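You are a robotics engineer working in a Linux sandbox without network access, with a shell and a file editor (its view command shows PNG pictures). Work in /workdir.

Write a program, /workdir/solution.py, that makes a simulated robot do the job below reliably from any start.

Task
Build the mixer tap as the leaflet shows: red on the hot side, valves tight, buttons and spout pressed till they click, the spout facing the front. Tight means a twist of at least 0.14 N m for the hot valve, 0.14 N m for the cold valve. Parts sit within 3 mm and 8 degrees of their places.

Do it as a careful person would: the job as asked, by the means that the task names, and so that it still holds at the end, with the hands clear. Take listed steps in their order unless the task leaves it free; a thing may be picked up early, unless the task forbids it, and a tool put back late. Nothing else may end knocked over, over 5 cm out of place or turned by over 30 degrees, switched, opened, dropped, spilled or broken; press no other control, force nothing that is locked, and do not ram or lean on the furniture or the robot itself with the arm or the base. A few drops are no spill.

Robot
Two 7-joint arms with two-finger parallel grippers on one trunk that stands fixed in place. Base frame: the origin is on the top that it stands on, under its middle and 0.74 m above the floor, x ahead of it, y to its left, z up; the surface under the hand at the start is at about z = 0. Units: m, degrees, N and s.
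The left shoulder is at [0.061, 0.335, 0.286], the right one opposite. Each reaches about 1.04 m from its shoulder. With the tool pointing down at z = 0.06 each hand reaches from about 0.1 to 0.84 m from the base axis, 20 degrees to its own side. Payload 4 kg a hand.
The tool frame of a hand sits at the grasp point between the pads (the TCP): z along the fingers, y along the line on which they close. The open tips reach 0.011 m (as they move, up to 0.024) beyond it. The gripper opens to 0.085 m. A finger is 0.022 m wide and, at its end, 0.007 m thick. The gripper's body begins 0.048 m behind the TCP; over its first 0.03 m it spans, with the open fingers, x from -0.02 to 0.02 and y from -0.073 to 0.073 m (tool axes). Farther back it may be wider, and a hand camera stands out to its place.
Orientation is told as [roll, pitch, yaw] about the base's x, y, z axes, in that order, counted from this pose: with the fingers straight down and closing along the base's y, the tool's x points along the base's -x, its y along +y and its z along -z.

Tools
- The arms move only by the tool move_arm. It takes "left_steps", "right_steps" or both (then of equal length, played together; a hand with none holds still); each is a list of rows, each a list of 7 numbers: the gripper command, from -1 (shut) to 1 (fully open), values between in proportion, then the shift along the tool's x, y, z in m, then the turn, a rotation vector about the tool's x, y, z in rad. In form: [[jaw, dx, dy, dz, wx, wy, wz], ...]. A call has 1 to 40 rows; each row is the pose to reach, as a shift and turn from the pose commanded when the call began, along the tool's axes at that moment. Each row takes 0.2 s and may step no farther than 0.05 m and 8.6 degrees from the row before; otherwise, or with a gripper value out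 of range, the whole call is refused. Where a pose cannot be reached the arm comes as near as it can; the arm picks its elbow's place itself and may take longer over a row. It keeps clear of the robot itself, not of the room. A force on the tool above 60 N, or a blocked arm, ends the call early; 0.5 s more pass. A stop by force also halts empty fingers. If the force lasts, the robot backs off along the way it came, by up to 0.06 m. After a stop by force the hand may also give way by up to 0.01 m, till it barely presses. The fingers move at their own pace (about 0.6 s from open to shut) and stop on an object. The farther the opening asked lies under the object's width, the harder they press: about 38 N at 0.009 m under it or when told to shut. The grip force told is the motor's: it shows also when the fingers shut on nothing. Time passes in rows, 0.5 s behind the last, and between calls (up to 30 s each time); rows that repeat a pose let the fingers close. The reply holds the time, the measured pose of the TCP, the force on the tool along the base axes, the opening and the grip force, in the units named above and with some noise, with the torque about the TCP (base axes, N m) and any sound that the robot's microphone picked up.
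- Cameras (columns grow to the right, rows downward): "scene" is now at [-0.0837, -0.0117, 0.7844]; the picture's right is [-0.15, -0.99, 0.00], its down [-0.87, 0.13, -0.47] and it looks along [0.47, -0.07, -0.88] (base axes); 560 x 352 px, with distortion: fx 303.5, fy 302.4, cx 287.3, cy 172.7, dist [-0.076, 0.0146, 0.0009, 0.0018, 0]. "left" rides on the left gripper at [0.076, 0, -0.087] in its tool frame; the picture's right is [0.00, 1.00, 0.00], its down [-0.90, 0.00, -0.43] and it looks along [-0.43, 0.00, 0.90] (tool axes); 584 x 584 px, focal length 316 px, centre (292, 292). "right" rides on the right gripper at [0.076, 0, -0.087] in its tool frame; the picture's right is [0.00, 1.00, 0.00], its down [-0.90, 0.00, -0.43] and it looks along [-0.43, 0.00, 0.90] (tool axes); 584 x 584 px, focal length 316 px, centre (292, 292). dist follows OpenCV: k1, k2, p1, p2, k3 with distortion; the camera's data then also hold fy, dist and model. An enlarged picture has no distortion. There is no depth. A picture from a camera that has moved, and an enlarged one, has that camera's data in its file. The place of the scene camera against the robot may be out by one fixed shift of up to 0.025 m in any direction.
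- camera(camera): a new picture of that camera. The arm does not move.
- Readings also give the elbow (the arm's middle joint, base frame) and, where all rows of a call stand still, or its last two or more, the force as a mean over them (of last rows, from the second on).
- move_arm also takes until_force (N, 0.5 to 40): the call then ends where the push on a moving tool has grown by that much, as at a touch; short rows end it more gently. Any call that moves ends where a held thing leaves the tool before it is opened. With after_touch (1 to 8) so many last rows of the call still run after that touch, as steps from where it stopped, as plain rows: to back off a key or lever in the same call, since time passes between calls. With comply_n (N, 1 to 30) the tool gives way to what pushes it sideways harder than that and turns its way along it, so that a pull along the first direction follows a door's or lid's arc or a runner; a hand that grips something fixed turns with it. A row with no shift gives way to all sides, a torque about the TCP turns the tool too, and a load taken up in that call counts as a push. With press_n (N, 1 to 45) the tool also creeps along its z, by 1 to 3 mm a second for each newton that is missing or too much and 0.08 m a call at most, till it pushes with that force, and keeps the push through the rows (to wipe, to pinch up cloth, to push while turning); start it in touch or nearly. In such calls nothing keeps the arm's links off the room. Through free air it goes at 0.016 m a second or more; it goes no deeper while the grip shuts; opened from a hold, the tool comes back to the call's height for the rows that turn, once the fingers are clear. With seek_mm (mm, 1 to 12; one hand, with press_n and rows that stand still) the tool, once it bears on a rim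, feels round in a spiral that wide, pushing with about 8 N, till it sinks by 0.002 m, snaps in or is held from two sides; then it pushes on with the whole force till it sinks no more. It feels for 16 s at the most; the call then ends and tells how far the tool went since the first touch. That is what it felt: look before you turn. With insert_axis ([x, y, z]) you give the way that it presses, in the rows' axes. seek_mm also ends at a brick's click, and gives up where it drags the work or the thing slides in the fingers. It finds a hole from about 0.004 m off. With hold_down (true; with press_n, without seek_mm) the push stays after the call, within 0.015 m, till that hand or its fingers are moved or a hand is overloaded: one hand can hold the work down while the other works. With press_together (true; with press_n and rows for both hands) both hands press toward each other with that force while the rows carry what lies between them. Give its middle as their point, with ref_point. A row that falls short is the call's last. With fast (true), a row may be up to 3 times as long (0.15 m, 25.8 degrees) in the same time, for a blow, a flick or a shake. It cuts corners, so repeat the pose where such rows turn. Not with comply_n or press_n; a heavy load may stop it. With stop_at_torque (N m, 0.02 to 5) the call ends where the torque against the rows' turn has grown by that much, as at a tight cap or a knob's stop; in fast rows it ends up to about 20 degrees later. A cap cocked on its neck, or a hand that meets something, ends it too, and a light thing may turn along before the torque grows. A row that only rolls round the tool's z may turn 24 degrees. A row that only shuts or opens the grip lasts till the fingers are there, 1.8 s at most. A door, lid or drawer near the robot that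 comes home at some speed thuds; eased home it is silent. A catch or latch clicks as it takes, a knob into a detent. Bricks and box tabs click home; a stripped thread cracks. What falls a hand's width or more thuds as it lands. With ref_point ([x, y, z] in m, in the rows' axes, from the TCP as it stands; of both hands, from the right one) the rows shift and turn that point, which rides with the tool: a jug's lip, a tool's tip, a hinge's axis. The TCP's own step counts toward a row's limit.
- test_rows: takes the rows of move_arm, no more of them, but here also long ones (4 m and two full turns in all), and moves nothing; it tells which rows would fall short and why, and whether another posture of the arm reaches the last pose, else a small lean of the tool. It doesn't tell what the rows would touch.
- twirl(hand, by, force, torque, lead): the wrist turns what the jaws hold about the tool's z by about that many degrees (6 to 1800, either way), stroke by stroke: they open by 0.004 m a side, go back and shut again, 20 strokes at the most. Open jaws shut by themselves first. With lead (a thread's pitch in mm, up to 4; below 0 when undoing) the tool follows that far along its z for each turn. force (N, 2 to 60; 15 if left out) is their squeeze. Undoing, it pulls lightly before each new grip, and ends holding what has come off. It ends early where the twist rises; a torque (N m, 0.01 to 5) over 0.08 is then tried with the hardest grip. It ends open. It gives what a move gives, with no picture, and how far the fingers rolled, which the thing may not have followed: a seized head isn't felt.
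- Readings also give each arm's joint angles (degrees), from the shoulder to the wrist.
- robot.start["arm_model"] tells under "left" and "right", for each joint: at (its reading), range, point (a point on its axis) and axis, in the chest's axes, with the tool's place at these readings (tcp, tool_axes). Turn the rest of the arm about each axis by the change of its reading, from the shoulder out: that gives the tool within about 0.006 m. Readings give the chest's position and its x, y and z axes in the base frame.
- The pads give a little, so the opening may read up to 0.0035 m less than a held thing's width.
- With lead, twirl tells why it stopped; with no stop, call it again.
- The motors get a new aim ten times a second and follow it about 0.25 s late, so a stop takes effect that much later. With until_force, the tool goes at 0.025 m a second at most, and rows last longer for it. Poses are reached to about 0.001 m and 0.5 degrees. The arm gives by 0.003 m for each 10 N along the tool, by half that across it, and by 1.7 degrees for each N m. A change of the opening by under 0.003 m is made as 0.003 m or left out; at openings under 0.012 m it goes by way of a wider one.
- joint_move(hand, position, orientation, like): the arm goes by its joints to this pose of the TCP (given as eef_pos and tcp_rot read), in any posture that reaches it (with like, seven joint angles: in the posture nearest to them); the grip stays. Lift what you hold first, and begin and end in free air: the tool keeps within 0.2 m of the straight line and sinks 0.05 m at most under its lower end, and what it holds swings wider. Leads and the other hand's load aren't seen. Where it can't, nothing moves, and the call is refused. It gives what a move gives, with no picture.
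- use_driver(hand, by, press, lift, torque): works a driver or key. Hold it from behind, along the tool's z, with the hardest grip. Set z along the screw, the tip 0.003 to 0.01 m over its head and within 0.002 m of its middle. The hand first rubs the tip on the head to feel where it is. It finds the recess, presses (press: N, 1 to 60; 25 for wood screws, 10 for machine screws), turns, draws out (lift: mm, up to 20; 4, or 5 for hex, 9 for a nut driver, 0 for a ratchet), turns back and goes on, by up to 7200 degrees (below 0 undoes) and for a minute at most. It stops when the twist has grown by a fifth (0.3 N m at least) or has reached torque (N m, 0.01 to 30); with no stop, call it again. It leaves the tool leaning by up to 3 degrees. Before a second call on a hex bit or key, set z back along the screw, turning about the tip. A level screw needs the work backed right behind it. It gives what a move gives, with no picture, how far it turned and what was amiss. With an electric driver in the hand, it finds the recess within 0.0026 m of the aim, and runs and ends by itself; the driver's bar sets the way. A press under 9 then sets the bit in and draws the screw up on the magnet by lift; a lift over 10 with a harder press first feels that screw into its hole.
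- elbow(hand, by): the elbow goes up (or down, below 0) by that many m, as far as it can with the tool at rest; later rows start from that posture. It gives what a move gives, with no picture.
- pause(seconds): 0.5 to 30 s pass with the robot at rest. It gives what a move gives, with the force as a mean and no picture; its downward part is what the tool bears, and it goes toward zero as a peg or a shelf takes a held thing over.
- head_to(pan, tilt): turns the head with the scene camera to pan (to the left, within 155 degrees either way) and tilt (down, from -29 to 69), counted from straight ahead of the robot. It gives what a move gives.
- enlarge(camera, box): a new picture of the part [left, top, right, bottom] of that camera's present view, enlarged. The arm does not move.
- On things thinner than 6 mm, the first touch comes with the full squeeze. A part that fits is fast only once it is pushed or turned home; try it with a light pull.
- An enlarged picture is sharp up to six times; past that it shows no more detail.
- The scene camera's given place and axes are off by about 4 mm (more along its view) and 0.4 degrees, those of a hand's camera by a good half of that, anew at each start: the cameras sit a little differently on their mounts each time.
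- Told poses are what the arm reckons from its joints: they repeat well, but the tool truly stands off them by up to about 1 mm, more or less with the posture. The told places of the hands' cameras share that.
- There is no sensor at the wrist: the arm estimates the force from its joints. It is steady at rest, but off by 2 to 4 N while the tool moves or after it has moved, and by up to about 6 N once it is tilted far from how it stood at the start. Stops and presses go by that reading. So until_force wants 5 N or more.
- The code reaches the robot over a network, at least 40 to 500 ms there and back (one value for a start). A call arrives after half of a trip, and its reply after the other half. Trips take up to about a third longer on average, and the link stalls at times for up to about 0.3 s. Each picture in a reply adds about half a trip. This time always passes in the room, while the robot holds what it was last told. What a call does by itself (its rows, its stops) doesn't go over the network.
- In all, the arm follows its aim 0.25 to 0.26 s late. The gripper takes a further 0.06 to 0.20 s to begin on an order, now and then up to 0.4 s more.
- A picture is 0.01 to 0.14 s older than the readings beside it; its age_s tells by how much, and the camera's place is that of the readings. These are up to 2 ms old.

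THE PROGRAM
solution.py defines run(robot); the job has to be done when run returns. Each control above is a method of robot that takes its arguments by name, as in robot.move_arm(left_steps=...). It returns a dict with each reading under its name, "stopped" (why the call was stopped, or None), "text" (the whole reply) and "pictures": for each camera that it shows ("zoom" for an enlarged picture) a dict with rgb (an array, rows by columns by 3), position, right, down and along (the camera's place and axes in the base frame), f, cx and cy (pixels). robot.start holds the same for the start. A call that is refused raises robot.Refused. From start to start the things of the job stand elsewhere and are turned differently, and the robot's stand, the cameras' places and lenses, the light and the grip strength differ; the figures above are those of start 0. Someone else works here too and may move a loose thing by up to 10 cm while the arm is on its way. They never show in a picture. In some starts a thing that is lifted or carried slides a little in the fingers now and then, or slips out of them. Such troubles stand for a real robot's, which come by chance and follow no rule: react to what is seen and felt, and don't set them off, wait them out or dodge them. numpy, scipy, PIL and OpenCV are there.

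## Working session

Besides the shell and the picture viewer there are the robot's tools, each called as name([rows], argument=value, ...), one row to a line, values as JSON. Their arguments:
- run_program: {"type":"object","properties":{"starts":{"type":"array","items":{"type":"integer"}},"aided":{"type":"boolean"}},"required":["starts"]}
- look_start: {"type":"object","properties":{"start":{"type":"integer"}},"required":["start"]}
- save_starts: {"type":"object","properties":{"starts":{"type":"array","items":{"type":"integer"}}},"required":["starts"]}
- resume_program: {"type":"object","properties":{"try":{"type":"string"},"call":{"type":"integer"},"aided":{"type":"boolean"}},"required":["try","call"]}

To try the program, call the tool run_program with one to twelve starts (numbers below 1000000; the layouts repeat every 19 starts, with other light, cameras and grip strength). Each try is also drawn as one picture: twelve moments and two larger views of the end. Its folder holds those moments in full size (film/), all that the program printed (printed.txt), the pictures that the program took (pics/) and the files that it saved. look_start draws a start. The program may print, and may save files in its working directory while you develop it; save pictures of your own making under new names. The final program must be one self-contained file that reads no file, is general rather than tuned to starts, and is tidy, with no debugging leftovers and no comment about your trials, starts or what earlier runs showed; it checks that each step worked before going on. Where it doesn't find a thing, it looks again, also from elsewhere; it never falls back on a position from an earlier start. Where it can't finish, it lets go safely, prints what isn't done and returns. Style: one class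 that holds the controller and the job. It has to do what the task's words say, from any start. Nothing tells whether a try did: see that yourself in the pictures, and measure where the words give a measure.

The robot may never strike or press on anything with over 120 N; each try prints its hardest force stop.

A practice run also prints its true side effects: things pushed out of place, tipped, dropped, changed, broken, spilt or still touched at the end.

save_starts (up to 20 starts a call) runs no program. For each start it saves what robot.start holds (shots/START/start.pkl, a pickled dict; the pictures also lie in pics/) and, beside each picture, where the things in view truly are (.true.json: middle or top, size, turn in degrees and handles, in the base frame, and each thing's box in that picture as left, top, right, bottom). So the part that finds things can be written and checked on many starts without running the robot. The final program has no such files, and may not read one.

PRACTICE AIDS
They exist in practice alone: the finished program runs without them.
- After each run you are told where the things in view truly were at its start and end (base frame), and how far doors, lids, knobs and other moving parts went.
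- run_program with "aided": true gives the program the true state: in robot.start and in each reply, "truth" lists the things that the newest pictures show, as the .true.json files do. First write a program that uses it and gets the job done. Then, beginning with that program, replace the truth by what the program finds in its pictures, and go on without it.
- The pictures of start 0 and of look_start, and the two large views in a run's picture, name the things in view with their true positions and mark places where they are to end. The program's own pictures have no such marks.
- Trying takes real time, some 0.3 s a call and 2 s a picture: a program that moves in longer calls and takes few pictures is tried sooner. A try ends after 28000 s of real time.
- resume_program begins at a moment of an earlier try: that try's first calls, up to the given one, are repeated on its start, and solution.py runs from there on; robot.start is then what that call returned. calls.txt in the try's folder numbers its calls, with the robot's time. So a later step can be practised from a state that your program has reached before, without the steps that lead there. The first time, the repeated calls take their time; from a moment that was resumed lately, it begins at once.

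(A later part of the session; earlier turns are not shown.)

run_program(starts=[3013,3014,3015,3016,3017,3018,3019,3020,3021,3022,3023,3024], aided=false)

```text
start 3013: the program ran to its end; ended at 841 s after 418 calls; force stops 0; side effects: none; picture: runs/032_start3013/film.png
truly, at the start (base frame, m): fibre washer middle [0.29, 0.225, 0.023], turned -90.0 degrees; valve cover middle [0.349, 0.289, 0.036], turned 93.0 degrees; cross handle middle [0.457, 0.375, 0.021], turned -90.0 degrees; fibre washer middle [0.29, -0.145, 0.023], turned -90.0 degrees; valve cover middle [0.254, -0.261, 0.036], turned 52.0 degrees; cross handle middle [0.41, -0.298, 0.021], turned -174.0 degrees; spout ring middle [0.474, -0.064, 0.019], turned -81.0 degrees; hot valve middle [0.365, 0.225, 0.046], turned -90.0 degrees; hot button middle [0.449, 0.266, 0.018], turned -44.0 degrees; cold valve middle [0.365, -0.145, 0.046], turned -90.0 degrees; cold button middle [0.457, -0.197, 0.018], turned -169.0 degrees; spout middle [0.45, 0.087, 0.03], turned 20.0 degrees; tap leaflet middle [0.625, 0.082, 0.133], turned -89.0 degrees; tap body middle [0.315, 0.04, 0.045], turned -90.0 degrees; tap parts board middle [0.375, 0.04, 0.014], turned -90.0 degrees
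truly, at the end (base frame, m): fibre washer middle [0.316, 0.116, 0.068], turned -120.0 degrees; valve cover middle [0.315, 0.115, 0.072], turned 47.0 degrees; cross handle middle [0.315, 0.116, 0.104], turned -90.0 degrees; fibre washer middle [0.316, -0.035, 0.068], turned -105.0 degrees; valve cover middle [0.315, -0.036, 0.072], turned 43.0 degrees; cross handle middle [0.315, -0.036, 0.104], turned -90.0 degrees; spout ring middle [0.315, 0.04, 0.055], turned -66.0 degrees; hot valve middle [0.315, 0.116, 0.088], turned -150.0 degrees; hot button middle [0.315, 0.116, 0.12], turned -73.0 degrees; cold valve middle [0.315, -0.036, 0.088], turned -90.0 degrees; cold button middle [0.315, -0.036, 0.12], turned -140.0 degrees; spout middle [0.272, 0.041, 0.151], turned -91.0 degrees
cold cover: it is not where it was expected
The tap is built.

start 3014: the program ran to its end; ended at 941 s after 467 calls; force stops 0; side effects: none; picture: runs/032_start3014/film.png
truly, at the start (base frame, m): fibre washer middle [0.24, 0.125, 0.023], turned -90.0 degrees; valve cover middle [0.283, 0.209, 0.036], turned -176.0 degrees; cross handle middle [0.395, 0.267, 0.021], turned 45.0 degrees; fibre washer middle [0.24, -0.245, 0.023], turned -90.0 degrees; valve cover middle [0.174, -0.311, 0.03], turned -25.0 degrees; cross handle middle [0.42, -0.389, 0.021], turned -94.0 degrees; spout ring middle [0.446, -0.234, 0.019], turned -175.0 degrees; hot valve middle [0.315, 0.125, 0.046], turned -90.0 degrees; hot button middle [0.398, 0.18, 0.018], turned 100.0 degrees; cold valve middle [0.315, -0.245, 0.046], turned -90.0 degrees; cold button middle [0.405, -0.32, 0.018], turned -90.0 degrees; spout middle [0.4, -0.013, 0.03], turned 20.0 degrees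; tap leaflet middle [0.6, -0.044, 0.133], turned -91.0 degrees; tap parts board middle [0.325, -0.06, 0.014], turned -90.0 degrees; tap body middle [0.265, -0.06, 0.045], turned -90.0 degrees
truly, at the end (base frame, m): fibre washer middle [0.264, 0.016, 0.068], turned -105.0 degrees; valve cover middle [0.265, 0.016, 0.072], turned 164.0 degrees; cross handle middle [0.264, 0.016, 0.104], turned 0.0 degrees; fibre washer middle [0.265, -0.136, 0.068], turned -60.0 degrees; valve cover middle [0.265, -0.136, 0.072], turned -29.0 degrees; cross handle middle [0.265, -0.137, 0.104], turned 0.0 degrees; spout ring middle [0.265, -0.059, 0.055], turned -146.0 degrees; hot valve middle [0.265, 0.016, 0.088], turned -89.0 degrees; hot button middle [0.265, 0.016, 0.12], turned 55.0 degrees; cold valve middle [0.265, -0.136, 0.088], turned -88.0 degrees; cold button middle [0.265, -0.136, 0.12], turned -30.0 degrees; spout middle [0.222, -0.061, 0.151], turned -89.0 degrees
hot cover: it slipped out of the fingers
cold cover: it slipped out of the fingers
The tap is built.

start 3015: the program ran to its end; ended at 962 s after 415 calls; force stops 0; side effects: none; picture: runs/032_start3015/film.png
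truly, at the start (base frame, m): fibre washer middle [0.29, 0.225, 0.023], turned -90.0 degrees; valve cover middle [0.295, 0.315, 0.036], turned -90.0 degrees; cross handle middle [0.35, 0.392, 0.015], turned -86.0 degrees; fibre washer middle [0.29, -0.145, 0.023], turned -90.0 degrees; valve cover middle [0.223, -0.229, 0.03], turned 5.0 degrees; cross handle middle [0.382, -0.251, 0.022], turned -70.0 degrees; spout ring middle [0.457, -0.055, 0.019], turned -4.0 degrees; hot valve middle [0.365, 0.225, 0.046], turned -90.0 degrees; hot button middle [0.455, 0.3, 0.018], turned -90.0 degrees; cold valve middle [0.365, -0.145, 0.046], turned -90.0 degrees; cold button middle [0.455, -0.22, 0.018], turned -90.0 degrees; spout middle [0.45, 0.087, 0.03], turned 20.0 degrees; tap body middle [0.315, 0.04, 0.045], turned -90.0 degrees; tap parts board middle [0.375, 0.04, 0.014], turned -90.0 degrees; tap leaflet middle [0.641, 0.01, 0.133], turned -90.0 degrees
truly, at the end (base frame, m): fibre washer middle [0.315, 0.115, 0.068], turned -105.0 degrees; valve cover middle [0.316, 0.116, 0.072], turned -91.0 degrees; cross handle middle [0.316, 0.116, 0.104], turned 179.0 degrees; fibre washer middle [0.315, -0.036, 0.068], turned -90.0 degrees; valve cover middle [0.315, -0.037, 0.072], turned 19.0 degrees; cross handle middle [0.315, -0.037, 0.104], turned -90.0 degrees; spout ring middle [0.314, 0.04, 0.055], turned 11.0 degrees; hot valve middle [0.315, 0.116, 0.088], turned -150.0 degrees; hot button middle [0.315, 0.116, 0.12], turned -136.0 degrees; cold valve middle [0.315, -0.036, 0.088], turned -90.0 degrees; cold button middle [0.315, -0.036, 0.12], turned -75.0 degrees; spout middle [0.272, 0.039, 0.151], turned -89.0 degrees
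cold handle: the fingers did not close on it
The tap is built.

start 3016: the program ran to its end; ended at 968 s after 407 calls; force stops 0; side effects: none; picture: runs/032_start3016/film.png
truly, at the start (base frame, m): fibre washer middle [0.29, 0.225, 0.023], turned -90.0 degrees; valve cover middle [0.323, 0.367, 0.036], turned -134.0 degrees; cross handle middle [0.457, 0.389, 0.016], turned -31.0 degrees; fibre washer middle [0.29, -0.145, 0.023], turned -90.0 degrees; valve cover middle [0.201, -0.197, 0.024], turned -20.0 degrees; cross handle middle [0.386, -0.273, 0.021], turned 80.0 degrees; spout ring middle [0.429, -0.1, 0.019], turned -123.0 degrees; hot valve middle [0.365, 0.225, 0.046], turned -90.0 degrees; hot button middle [0.451, 0.276, 0.018], turned -138.0 degrees; cold valve middle [0.365, -0.145, 0.046], turned -90.0 degrees; cold button middle [0.469, -0.211, 0.018], turned 4.0 degrees; spout middle [0.45, 0.087, 0.03], turned 20.0 degrees; tap leaflet middle [0.622, 0.052, 0.133], turned -89.0 degrees; tap body middle [0.315, 0.04, 0.045], turned -90.0 degrees; tap parts board middle [0.375, 0.04, 0.014], turned -90.0 degrees
truly, at the end (base frame, m): fibre washer middle [0.315, 0.116, 0.068], turned -90.0 degrees; valve cover middle [0.315, 0.117, 0.072], turned 151.0 degrees; cross handle middle [0.315, 0.117, 0.104], turned -89.0 degrees; valve cover middle [0.315, -0.036, 0.072], turned -64.0 degrees; cross handle middle [0.315, -0.037, 0.104], turned 90.0 degrees; spout ring middle [0.315, 0.041, 0.055], turned -109.0 degrees; hot valve middle [0.315, 0.116, 0.088], turned -150.0 degrees; hot button middle [0.315, 0.116, 0.12], turned -168.0 degrees; cold valve middle [0.315, -0.036, 0.088], turned -90.0 degrees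; cold button middle [0.315, -0.036, 0.12], turned 19.0 degrees; spout middle [0.272, 0.04, 0.151], turned -90.0 degrees
The tap is built.

start 3017: the program ran to its end; ended at 888 s after 458 calls; force stops 0; side effects: none; picture: runs/032_start3017/film.png
truly, at the start (base frame, m): fibre washer middle [0.29, 0.275, 0.023], turned -90.0 degrees; valve cover middle [0.295, 0.365, 0.036], turned -90.0 degrees; cross handle middle [0.516, 0.394, 0.016], turned -95.0 degrees; fibre washer middle [0.29, -0.095, 0.023], turned -90.0 degrees; valve cover middle [0.249, -0.249, 0.031], turned -165.0 degrees; cross handle middle [0.429, -0.235, 0.021], turned -122.0 degrees; spout ring middle [0.471, -0.077, 0.019], turned -130.0 degrees; hot valve middle [0.365, 0.275, 0.046], turned -90.0 degrees; hot button middle [0.455, 0.35, 0.018], turned -90.0 degrees; cold valve middle [0.365, -0.095, 0.046], turned -90.0 degrees; cold button middle [0.438, -0.137, 0.018], turned -89.0 degrees; spout middle [0.45, 0.137, 0.03], turned 20.0 degrees; tap leaflet middle [0.646, 0.002, 0.133], turned -88.0 degrees; tap parts board middle [0.375, 0.09, 0.014], turned -90.0 degrees; tap body middle [0.315, 0.09, 0.045], turned -90.0 degrees
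truly, at the end (base frame, m): valve cover middle [0.316, 0.166, 0.072], turned -118.0 degrees; cross handle middle [0.316, 0.166, 0.104], turned -90.0 degrees; valve cover middle [0.315, 0.015, 0.072], turned -149.0 degrees; cross handle middle [0.314, 0.015, 0.104], turned -89.0 degrees; spout ring middle [0.315, 0.091, 0.055], turned -100.0 degrees; hot valve middle [0.315, 0.166, 0.088], turned -150.0 degrees; hot button middle [0.315, 0.166, 0.12], turned -105.0 degrees; cold button middle [0.315, 0.014, 0.12], turned -74.0 degrees; spout middle [0.272, 0.09, 0.151], turned -90.0 degrees; tap body middle [0.315, 0.09, 0.045], turned -90.0 degrees; tap parts board middle [0.375, 0.09, 0.014], turned -90.0 degrees
hot cover: it slipped out of the fingers
cold handle: it is not where it was expected
The tap is built.

start 3018: the program ran to its end; ended at 951 s after 459 calls; force stops 0; side effects: none; picture: runs/032_start3018/film.png
truly, at the start (base frame, m): fibre washer middle [0.24, 0.175, 0.023], turned -90.0 degrees; valve cover middle [0.512, 0.307, 0.023], turned -96.0 degrees; cross handle middle [0.312, 0.292, 0.021], turned -45.0 degrees; fibre washer middle [0.24, -0.195, 0.023], turned -90.0 degrees; valve cover middle [0.142, -0.298, 0.023], turned -83.0 degrees; cross handle middle [0.325, -0.285, 0.021], turned -70.0 degrees; spout ring middle [0.352, -0.133, 0.019], turned 180.0 degrees; hot valve middle [0.315, 0.175, 0.046], turned -90.0 degrees; hot button middle [0.405, 0.25, 0.018], turned -90.0 degrees; cold valve middle [0.315, -0.195, 0.046], turned -90.0 degrees; cold button middle [0.405, -0.27, 0.018], turned -90.0 degrees; spout middle [0.4, 0.037, 0.03], turned 20.0 degrees; tap body middle [0.265, -0.01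, 0.045], turned -90.0 degrees; tap parts board middle [0.325, -0.01, 0.014], turned -90.0 degrees; tap leaflet middle [0.585, -0.058, 0.133], turned -93.0 degrees
truly, at the end (base frame, m): fibre washer middle [0.267, 0.066, 0.068], turned -119.0 degrees; valve cover middle [0.266, 0.065, 0.072], turned 115.0 degrees; cross handle middle [0.266, 0.065, 0.104], turned -90.0 degrees; fibre washer middle [0.266, -0.086, 0.068], turned -91.0 degrees; valve cover middle [0.265, -0.087, 0.072], turned 71.0 degrees; cross handle middle [0.266, -0.087, 0.104], turned 0.0 degrees; spout ring middle [0.266, -0.011, 0.055], turned -151.0 degrees; hot valve middle [0.266, 0.066, 0.088], turned -90.0 degrees; hot button middle [0.266, 0.066, 0.12], turned -150.0 degrees; cold valve middle [0.265, -0.086, 0.088], turned -90.0 degrees; cold button middle [0.265, -0.086, 0.12], turned -30.0 degrees; spout middle [0.222, -0.01, 0.151], turned -90.0 degrees
The tap is built.

start 3019: the program ran to its end; ended at 985 s after 453 calls; force stops 0; side effects: none; picture: runs/032_start3019/film.png
truly, at the start (base frame, m): fibre washer middle [0.29, 0.225, 0.023], turned -90.0 degrees; valve cover middle [0.493, 0.392, 0.03], turned 141.0 degrees; cross handle middle [0.311, 0.354, 0.021], turned 150.0 degrees; fibre washer middle [0.29, -0.145, 0.023], turned -90.0 degrees; valve cover middle [0.199, -0.165, 0.024], turned -20.0 degrees; cross handle middle [0.379, -0.312, 0.015], turned -73.0 degrees; spout ring middle [0.472, -0.151, 0.019], turned 8.0 degrees; hot valve middle [0.365, 0.225, 0.046], turned -90.0 degrees; hot button middle [0.442, 0.268, 0.018], turned -106.0 degrees; cold valve middle [0.365, -0.145, 0.046], turned -90.0 degrees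; cold button middle [0.435, -0.221, 0.018], turned 82.0 degrees; spout middle [0.45, 0.087, 0.03], turned 20.0 degrees; tap leaflet middle [0.628, 0.092, 0.133], turned -87.0 degrees; tap body middle [0.315, 0.04, 0.045], turned -90.0 degrees; tap parts board middle [0.375, 0.04, 0.014], turned -90.0 degrees
truly, at the end (base frame, m): fibre washer middle [0.314, 0.115, 0.068], turned -90.0 degrees; valve cover middle [0.314, -0.036, 0.072], turned 81.0 degrees; cross handle middle [0.315, 0.117, 0.104], turned 90.0 degrees; valve cover middle [0.314, 0.116, 0.072], turned -96.0 degrees; cross handle middle [0.314, -0.036, 0.104], turned 0.0 degrees; spout ring middle [0.315, 0.04, 0.055], turned 38.0 degrees; hot valve middle [0.315, 0.116, 0.088], turned -149.0 degrees; hot button middle [0.315, 0.116, 0.12], turned -151.0 degrees; cold valve middle [0.315, -0.036, 0.088], turned -90.0 degrees; cold button middle [0.315, -0.036, 0.12], turned 126.0 degrees; spout middle [0.272, 0.039, 0.151], turned -89.0 degrees
cold washer: it does not sit on its place
The tap is built.

start 3020: the program ran to its end; ended at 904 s after 429 calls; force stops 0; side effects: none; picture: runs/032_start3020/film.png
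truly, at the start (base frame, m): fibre washer middle [0.24, 0.175, 0.023], turned -90.0 degrees; valve cover middle [0.321, 0.299, 0.036], turned 25.0 degrees; cross handle middle [0.423, 0.314, 0.021], turned 70.0 degrees; fibre washer middle [0.24, -0.195, 0.023], turned -90.0 degrees; valve cover middle [0.237, -0.369, 0.03], turned 23.0 degrees; cross handle middle [0.385, -0.36, 0.016], turned 8.0 degrees; spout ring middle [0.421, -0.141, 0.019], turned 100.0 degrees; hot valve middle [0.315, 0.175, 0.046], turned -90.0 degrees; hot button middle [0.405, 0.25, 0.018], turned -90.0 degrees; cold valve middle [0.315, -0.195, 0.046], turned -90.0 degrees; cold button middle [0.405, -0.27, 0.018], turned -90.0 degrees; spout middle [0.4, 0.037, 0.03], turned 20.0 degrees; tap leaflet middle [0.591, -0.096, 0.133], turned -87.0 degrees; tap parts board middle [0.325, -0.01, 0.014], turned -90.0 degrees; tap body middle [0.265, -0.01, 0.045], turned -90.0 degrees
truly, at the end (base frame, m): valve cover middle [0.265, 0.065, 0.072], turned -48.0 degrees; cross handle middle [0.266, 0.065, 0.104], turned 0.0 degrees; valve cover middle [0.265, -0.087, 0.072], turned 84.0 degrees; cross handle middle [0.266, -0.087, 0.104], turned 179.0 degrees; spout ring middle [0.266, -0.01, 0.055], turned 130.0 degrees; hot valve middle [0.265, 0.066, 0.088], turned -150.0 degrees; hot button middle [0.265, 0.066, 0.12], turned -120.0 degrees; cold button middle [0.265, -0.086, 0.12], turned -75.0 degrees; spout middle [0.222, -0.011, 0.151], turned -89.0 degrees; tap leaflet middle [0.591, -0.096, 0.133], turned -87.0 degrees
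hot cover: it is not where it was expected
The tap is built.

start 3021: the program ran to its end; ended at 1212 s after 431 calls; force stops 0; side effects: none; picture: runs/032_start3021/film.png
truly, at the start (base frame, m): fibre washer middle [0.24, 0.175, 0.023], turned -90.0 degrees; valve cover middle [0.336, 0.346, 0.031], turned -148.0 degrees; cross handle middle [0.454, 0.337, 0.016], turned -164.0 degrees; fibre washer middle [0.24, -0.195, 0.023], turned -90.0 degrees; valve cover middle [0.222, -0.347, 0.036], turned 136.0 degrees; cross handle middle [0.309, -0.346, 0.021], turned -36.0 degrees; spout ring middle [0.434, -0.128, 0.019], turned -75.0 degrees; hot valve middle [0.315, 0.175, 0.046], turned -90.0 degrees; hot button middle [0.405, 0.219, 0.018], turned 5.0 degrees; cold valve middle [0.315, -0.195, 0.046], turned -90.0 degrees; cold button middle [0.405, -0.27, 0.018], turned -90.0 degrees; spout middle [0.4, 0.037, 0.03], turned 20.0 degrees; tap leaflet middle [0.6, -0.028, 0.133], turned -90.0 degrees; tap parts board middle [0.325, -0.01, 0.014], turned -90.0 degrees; tap body middle [0.265, -0.01, 0.045], turned -90.0 degrees
truly, at the end (base frame, m): fibre washer middle [0.207, 0.077, 0.025], turned -80.0 degrees; valve cover middle [0.336, 0.346, 0.031], turned -148.0 degrees; cross handle middle [0.454, 0.337, 0.016], turned -164.0 degrees; fibre washer middle [0.24, -0.195, 0.023], turned -90.0 degrees; valve cover middle [0.222, -0.347, 0.036], turned 136.0 degrees; cross handle middle [0.309, -0.346, 0.021], turned -36.0 degrees; spout ring middle [0.434, -0.128, 0.019], turned -75.0 degrees; hot valve middle [0.315, 0.175, 0.046], turned -90.0 degrees; hot button middle [0.405, 0.219, 0.018], turned 5.0 degrees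; cold valve middle [0.315, -0.195, 0.046], turned -90.0 degrees; cold button middle [0.405, -0.27, 0.018], turned -90.0 degrees; spout middle [0.4, 0.037, 0.03], turned 20.0 degrees
hot washer: it slipped out of the fingers
hot washer: it is not where it was expected
hot washer: it slipped out of the fingers
hot washer: there is no way to grasp it
hot washer: there is no way to grasp it
hot washer: there is no way to grasp it
hot washer: there is no way to grasp it
hot washer: there is no way to grasp it
hot washer: there is no way to grasp it
hot washer: there is no way to grasp it
hot washer: there is no way to grasp it
hot washer: there is no way to grasp it
hot washer: there is no way to grasp it
hot washer: there is no way to grasp it
Not done: hot washer, cold washer, cold valve, hot valve, hot cover, cold cover, cold handle, hot handle, hot button, cold button, ring, spout.

start 3022: the program ran to its end; ended at 839 s after 413 calls; force stops 0; side effects: none; picture: runs/032_start3022/film.png
truly, at the start (base frame, m): fibre washer middle [0.24, 0.175, 0.023], turned -90.0 degrees; valve cover middle [0.469, 0.357, 0.023], turned 137.0 degrees; cross handle middle [0.301, 0.279, 0.021], turned 164.0 degrees; fibre washer middle [0.24, -0.195, 0.023], turned -90.0 degrees; valve cover middle [0.167, -0.276, 0.024], turned 105.0 degrees; cross handle middle [0.263, -0.31, 0.021], turned -106.0 degrees; spout ring middle [0.38, -0.115, 0.019], turned 22.0 degrees; hot valve middle [0.315, 0.175, 0.046], turned -90.0 degrees; hot button middle [0.405, 0.25, 0.018], turned -90.0 degrees; cold valve middle [0.315, -0.195, 0.046], turned -90.0 degrees; cold button middle [0.388, -0.282, 0.018], turned -65.0 degrees; spout middle [0.4, 0.037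, 0.03], turned 20.0 degrees; tap leaflet middle [0.596, -0.077, 0.133], turned -91.0 degrees; tap body middle [0.265, -0.01, 0.045], turned -90.0 degrees; tap parts board middle [0.325, -0.01, 0.014], turned -90.0 degrees
truly, at the end (base frame, m): fibre washer middle [0.265, 0.066, 0.068], turned -120.0 degrees; valve cover middle [0.265, 0.066, 0.072], turned 57.0 degrees; cross handle middle [0.265, 0.066, 0.104], turned -180.0 degrees; fibre washer middle [0.265, -0.086, 0.068], turned -75.0 degrees; valve cover middle [0.265, -0.086, 0.072], turned 165.0 degrees; cross handle middle [0.265, -0.086, 0.104], turned 0.0 degrees; spout ring middle [0.264, -0.01, 0.055], turned 53.0 degrees; hot valve middle [0.265, 0.066, 0.088], turned -90.0 degrees; hot button middle [0.265, 0.066, 0.12], turned -150.0 degrees; cold valve middle [0.265, -0.086, 0.088], turned -29.0 degrees; cold button middle [0.265, -0.086, 0.12], turned -5.0 degrees; spout middle [0.222, -0.011, 0.151], turned -89.0 degrees; tap leaflet middle [0.596, -0.077, 0.133], turned -91.0 degrees
The tap is built.

start 3023: the program ran to its end; ended at 887 s after 406 calls; force stops 0; side effects: none; picture: runs/032_start3023/film.png
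truly, at the start (base frame, m): fibre washer middle [0.29, 0.275, 0.023], turned -90.0 degrees; valve cover middle [0.308, 0.405, 0.036], turned -7.0 degrees; cross handle middle [0.439, 0.444, 0.011], turned 112.0 degrees; fibre washer middle [0.29, -0.095, 0.023], turned -90.0 degrees; valve cover middle [0.275, -0.214, 0.036], turned -114.0 degrees; cross handle middle [0.48, -0.264, 0.014], turned 160.0 degrees; spout ring middle [0.485, -0.063, 0.019], turned 168.0 degrees; hot valve middle [0.365, 0.275, 0.046], turned -90.0 degrees; hot button middle [0.455, 0.35, 0.018], turned -90.0 degrees; cold valve middle [0.365, -0.095, 0.046], turned -90.0 degrees; cold button middle [0.436, -0.175, 0.018], turned 8.0 degrees; spout middle [0.45, 0.137, 0.03], turned 20.0 degrees; tap leaflet middle [0.634, 0.027, 0.133], turned -92.0 degrees; tap parts board middle [0.375, 0.09, 0.014], turned -90.0 degrees; tap body middle [0.315, 0.09, 0.045], turned -90.0 degrees
truly, at the end (base frame, m): fibre washer middle [0.316, 0.166, 0.068], turned -90.0 degrees; valve cover middle [0.315, 0.166, 0.072], turned -112.0 degrees; cross handle middle [0.315, 0.165, 0.104], turned 90.0 degrees; valve cover middle [0.315, 0.014, 0.072], turned -145.0 degrees; cross handle middle [0.314, 0.015, 0.104], turned -90.0 degrees; spout ring middle [0.315, 0.091, 0.055], turned -162.0 degrees; hot valve middle [0.315, 0.166, 0.088], turned -149.0 degrees; hot button middle [0.315, 0.166, 0.12], turned -135.0 degrees; cold button middle [0.314, 0.014, 0.12], turned 38.0 degrees; spout middle [0.271, 0.09, 0.151], turned -89.0 degrees; tap body middle [0.314, 0.09, 0.045], turned -90.0 degrees; tap parts board middle [0.375, 0.09, 0.014], turned -90.0 degrees
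The tap is built.

start 3024: the program ran to its end; ended at 817 s after 393 calls; force stops 0; side effects: none; picture: runs/032_start3024/film.png
truly, at the start (base frame, m): fibre washer middle [0.29, 0.275, 0.023], turned -90.0 degrees; valve cover middle [0.295, 0.365, 0.036], turned -90.0 degrees; cross handle middle [0.436, 0.421, 0.021], turned 170.0 degrees; fibre washer middle [0.29, -0.095, 0.023], turned -90.0 degrees; valve cover middle [0.228, -0.22, 0.03], turned 55.0 degrees; cross handle middle [0.326, -0.221, 0.021], turned 49.0 degrees; spout ring middle [0.478, -0.025, 0.019], turned -32.0 degrees; hot valve middle [0.365, 0.275, 0.046], turned -90.0 degrees; hot button middle [0.443, 0.323, 0.018], turned -90.0 degrees; cold valve middle [0.365, -0.095, 0.046], turned -90.0 degrees; cold button middle [0.442, -0.133, 0.018], turned 39.0 degrees; spout middle [0.45, 0.137, 0.03], turned 20.0 degrees; tap leaflet middle [0.628, 0.094, 0.133], turned -91.0 degrees; tap body middle [0.315, 0.09, 0.045], turned -90.0 degrees; tap parts board middle [0.375, 0.09, 0.014], turned -90.0 degrees
truly, at the end (base frame, m): fibre washer middle [0.316, 0.166, 0.068], turned -90.0 degrees; valve cover middle [0.314, 0.166, 0.072], turned -90.0 degrees; cross handle middle [0.315, 0.166, 0.104], turned 90.0 degrees; valve cover middle [0.315, 0.015, 0.072], turned -22.0 degrees; cross handle middle [0.315, 0.014, 0.104], turned 90.0 degrees; spout ring middle [0.314, 0.09, 0.055], turned -16.0 degrees; hot valve middle [0.315, 0.166, 0.088], turned -150.0 degrees; hot button middle [0.315, 0.166, 0.12], turned -90.0 degrees; cold button middle [0.315, 0.014, 0.12], turned 55.0 degrees; spout middle [0.272, 0.09, 0.151], turned -90.0 degrees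; tap body middle [0.315, 0.09, 0.045], turned -90.0 degrees; tap parts board middle [0.375, 0.09, 0.014], turned -90.0 degrees
The tap is built.
```

```bash
cd /workdir && cp solution.py dev/final_b.py && ls runs/032_start3021 runs/032_start3021/film && ls runs/032_start3021/pics | head -80 && head -70 runs/032_start3021/calls.txt | cut -c1-200
```

```text
runs/032_start3021:
calls.txt
film
film.png
pics
printed.txt
solution.py

runs/032_start3021/film:
00_0s.png
01_27s.png
02_54s.png
03_110s.png
04_139s.png
05_190s.png
06_279s.png
07_410s.png
08_534s.png
09_774s.png
10_994s.png
11_1212s.png
000_left.json
000_left.png
000_right.json
000_right.png
000_scene.json
000_scene.png
006_zoom.json
006_zoom.png
007_zoom.json
007_zoom.png
008_zoom.json
008_zoom.png
012_zoom.json
012_zoom.png
016_zoom.json
016_zoom.png
022_zoom.json
022_zoom.png
025_zoom.json
025_zoom.png
031_zoom.json
031_zoom.png
035_zoom.json
035_zoom.png
039_zoom.json
039_zoom.png
042_zoom.json
042_zoom.png
046_zoom.json
046_zoom.png
047_zoom.json
047_zoom.png
048_zoom.json
048_zoom.png
049_zoom.json
049_zoom.png
050_zoom.json
050_zoom.png
051_zoom.json
051_zoom.png
052_zoom.json
052_zoom.png
053_zoom.json
053_zoom.png
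054_zoom.json
054_zoom.png
055_zoom.json
055_zoom.png
056_zoom.json
056_zoom.png
057_zoom.json
057_zoom.png
059_zoom.json
059_zoom.png
063_zoom.json
063_zoom.png
072_zoom.json
072_zoom.png
074_zoom.json
074_zoom.png
075_zoom.json
075_zoom.png
083_zoom.json
083_zoom.png
086_zoom.json
086_zoom.png
090_zoom.json
090_zoom.png
092_zoom.json
092_zoom.png
093_zoom.json
093_zoom.png
094_zoom.json
094_zoom.png
096_zoom.json
096_zoom.png
097_zoom.json
097_zoom.png
098_zoom.json
098_zoom.png
1 3.2 s joint_move
2 6.6 s joint_move
3 8.0 s head_to
4 9.3 s pause
5 9.6 s enlarge
6 10.1 s enlarge
7 10.5 s enlarge
8 14.9 s joint_move
9 16.2 s pause
10 16.5 s enlarge
11 20.8 s joint_move
12 22.1 s pause
13 22.4 s enlarge
14 26.9 s joint_move
15 31.2 s joint_move
16 32.5 s pause
17 32.8 s enlarge
18 34.9 s joint_move
19 36.2 s pause
20 36.5 s enlarge
21 42.7 s joint_move
22 46.7 s joint_move
23 48.0 s pause
24 48.3 s enlarge
25 52.2 s joint_move
26 53.5 s pause
27 53.9 s enlarge
28 60.6 s joint_move
29 61.9 s pause
30 62.1 s enlarge
31 64.3 s joint_move
32 65.5 s pause
33 65.8 s enlarge
34 72.2 s joint_move
35 72.5 s enlarge
36 72.9 s enlarge
37 73.4 s enlarge
38 73.8 s enlarge
39 74.2 s enlarge
40 74.6 s enlarge
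41 75.1 s enlarge
42 75.5 s enlarge
43 76.0 s enlarge
44 76.4 s enlarge
45 76.9 s enlarge
46 77.3 s enlarge
47 77.7 s enlarge
48 102.2 s move_arm
49 105.6 s joint_move
50 105.9 s enlarge
51 110.0 s move_arm
52 111.6 s move_arm
53 113.1 s move_arm
54 115.5 s move_arm
55 117.3 s move_arm
56 118.9 s move_arm
57 119.2 s enlarge
58 121.4 s joint_move
59 121.7 s enlarge
60 122.2 s enlarge
61 124.0 s move_arm
62 125.4 s move_arm
63 127.2 s move_arm
64 129.4 s joint_move
65 130.7 s pause
66 131.0 s enlarge
67 134.2 s joint_move
68 135.5 s pause
69 135.8 s enlarge
70 138.7 s joint_move
```

View /workdir/runs/032_start3021/film.png

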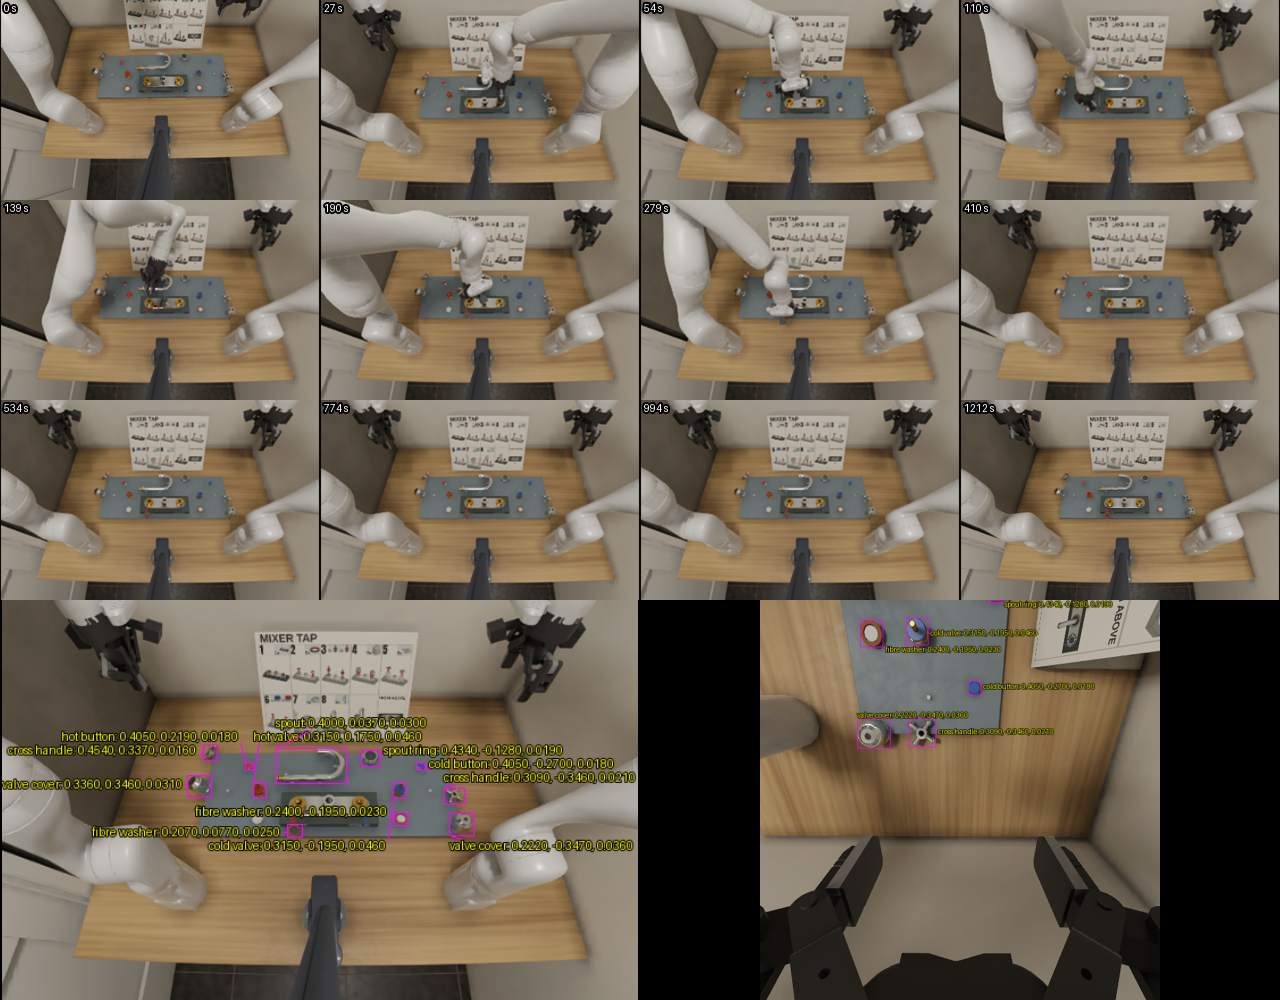

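```bash
cd /workdir && sed -n 70,175p runs/032_start3021/calls.txt | awk '{printf "%s:%s:%s  ", $1,$2,$4} END {print ""}' | fold -w 200; ls runs/032_start3021/pics | grep png | tr '\n' ' ' | cut -c1-2500; cat mont.py
```

```text
70:138.7:joint_move  71:140.0:pause  72:140.3:enlarge  73:145.1:joint_move  74:145.4:enlarge  75:145.8:enlarge  76:146.2:enlarge  77:146.7:enlarge  78:147.1:enlarge  79:147.5:enlarge  80:147.9:enlarge
  81:148.4:enlarge  82:148.8:enlarge  83:149.2:enlarge  84:149.6:enlarge  85:150.1:enlarge  86:150.5:enlarge  87:170.9:move_arm  88:174.3:joint_move  89:174.6:enlarge  90:178.4:move_arm  91:180.0:move
_arm  92:181.4:move_arm  93:183.9:move_arm  94:185.9:move_arm  95:187.3:move_arm  96:188.5:move_arm  97:190.3:move_arm  98:193.2:joint_move  99:193.5:enlarge  100:193.9:enlarge  101:194.4:enlarge  102
:194.8:enlarge  103:195.2:enlarge  104:195.6:enlarge  105:196.1:enlarge  106:196.6:enlarge  107:197.0:enlarge  108:197.4:enlarge  109:197.8:enlarge  110:198.3:enlarge  111:198.7:enlarge  112:220.3:mov
e_arm  113:223.9:joint_move  114:224.2:enlarge  115:250.0:joint_move  116:253.3:joint_move  117:254.6:pause  118:254.9:enlarge  119:258.9:joint_move  120:263.1:joint_move  121:264.3:pause  122:264.6:e
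nlarge  123:268.2:joint_move  124:269.5:pause  125:269.9:enlarge  126:273.0:move_arm  127:275.5:joint_move  128:278.8:move_arm  129:282.4:move_arm  130:283.6:move_arm  131:287.0:joint_move  132:287.3:
enlarge  133:287.8:enlarge  134:288.2:enlarge  135:288.6:enlarge  136:289.0:enlarge  137:289.5:enlarge  138:289.9:enlarge  139:290.4:enlarge  140:290.8:enlarge  141:291.2:enlarge  142:291.7:enlarge  1
43:292.1:enlarge  144:292.5:enlarge  145:313.5:move_arm  146:317.9:joint_move  147:318.1:enlarge  148:352.6:joint_move  149:355.9:joint_move  150:357.2:pause  151:357.5:enlarge  152:361.5:joint_move  
153:364.7:joint_move  154:366.0:pause  155:366.3:enlarge  156:368.8:move_arm  157:371.6:joint_move  158:374.9:move_arm  159:378.5:move_arm  160:379.7:move_arm  161:383.2:joint_move  162:383.5:enlarge 
 163:383.9:enlarge  164:384.4:enlarge  165:384.8:enlarge  166:385.3:enlarge  167:385.7:enlarge  168:386.1:enlarge  169:386.6:enlarge  170:387.0:enlarge  171:387.4:enlarge  172:387.8:enlarge  173:388.3
:enlarge  174:388.7:enlarge  175:409.8:move_arm  
000_left.png 000_right.png 000_scene.png 006_zoom.png 007_zoom.png 008_zoom.png 012_zoom.png 016_zoom.png 022_zoom.png 025_zoom.png 031_zoom.png 035_zoom.png 039_zoom.png 042_zoom.png 046_zoom.png 047_zoom.png 048_zoom.png 049_zoom.png 050_zoom.png 051_zoom.png 052_zoom.png 053_zoom.png 054_zoom.png 055_zoom.png 056_zoom.png 057_zoom.png 059_zoom.png 063_zoom.png 072_zoom.png 074_zoom.png 075_zoom.png 083_zoom.png 086_zoom.png 090_zoom.png 092_zoom.png 093_zoom.png 094_zoom.png 096_zoom.png 097_zoom.png 098_zoom.png 099_zoom.png 100_zoom.png 101_zoom.png 102_zoom.png 103_zoom.png 104_zoom.png 105_zoom.png 109_zoom.png 121_zoom.png 122_zoom.png 123_zoom.png 124_zoom.png 125_zoom.png 126_zoom.png 127_zoom.png 128_zoom.png 129_zoom.png 130_zoom.png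 131_zoom.png 132_zoom.png 133_zoom.png 137_zoom.png 142_zoom.png 147_zoom.png 150_zoom.png 158_zoom.png 159_zoom.png 160_zoom.png 161_zoom.png 162_zoom.png 163_zoom.png 164_zoom.png 165_zoom.png 166_zoom.png 167_zoom.png 168_zoom.png 169_zoom.png 170_zoom.png 174_zoom.png 179_zoom.png 183_zoom.png 191_zoom.png 192_zoom.png 193_zoom.png 194_zoom.png 195_zoom.png 196_zoom.png 197_zoom.png 198_zoom.png 199_zoom.png 200_zoom.png 201_zoom.png 202_zoom.png 203_zoom.png 207_zoom.png 212_zoom.png 216_zoom.png 224_zoom.png 225_zoom.png 226_zoom.png 227_zoom.png 228_zoom.png 229_zoom.png 230_zoom.png 231_zoom.png 232_zoom.png 233_zoom.png 234_zoom.png 235_zoom.png 236_zoom.png 240_zoom.png 245_zoom.png 249_zoom.png 257_zoom.png 258_zoom.png 259_zoom.png 260_zoom.png 261_zoom.png 262_zoom.png 263_zoom.png 264_zoom.png 265_zoom.png 266_zoom.png 267_zoom.png 268_zoom.png 269_zoom.png 273_zoom.png 278_zoom.png 282_zoom.png 289_zoom.png 290_zoom.png 291_zoom.png 292_zoom.png 293_zoom.png 294_zoom.png 295_zoom.png 296_zoom.png 297_zoom.png 298_zoom.png 299_zoom.png 300_zoom.png 301_zoom.png 305_zoom.png 310_zoom.png 314_zoom.png 321_zoom.png 322_zoom.png 323_zoom.png 324_zoom.png 325_zoom.png 326_zoom.png 327_zoom.png 328_zoom.png 329_zoom.png 330_zoom.png 331_zoom.png 332_zoom.png 333_zoom.png 337_zoom.png 341_zoom.png 346_zoom.png 353_zoom.png 354_zoom.png 355_zoom.png 356_zoom.png 357_zoom.png 358_zoom.png 359_zoom.png 360_zoom.png 361_zoom.png 362_zoom.png 363_zoom.png 364_zoom.png 365_zoom.png 369_zoom.png 373_zoom.png 378_zoom.png 385_zoom.png 386_zoom.png 387_zoom.png 388_zoom.png 389_zoom.png 390_zoom.png 391_zoom.png 392_zoom.png 393_zoom.png 394_zoom.png 395_zoom.png 396_zoom.png 397_zoom.png 400_zoom.png 405_zoom.png 40
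import sys
from PIL import Image, ImageDraw
def mont(files,out,cols,scale=1.0,labels=None):
    ims=[Image.open(f).convert('RGB') if isinstance(f,str) else Image.fromarray(f) for f in files]
    w=int(max(i.width for i in ims)*scale);h=int(max(i.height for i in ims)*scale)
    rows=(len(ims)+cols-1)//cols
    M=Image.new('RGB',(w*cols,h*rows))
    for k,i in enumerate(ims):
        i=i.resize((int(i.width*scale),int(i.height*scale)),Image.LANCZOS)
        d=ImageDraw.Draw(i)
        t=labels[k] if labels else (files[k][-28:] if isinstance(files[k],str) else str(k))
        d.rectangle((0,0,6*len(t)+4,12),fill=(0,0,0))
        d.text((2,0),t,fill=(255,255,0))
        M.paste(i,((k%cols)*w,(k//cols)*h))
    M.save(out)
if __name__=='__main__':
    mont(sys.argv[4:],sys.argv[1],int(sys.argv[2]),float(sys.argv[3]))
```

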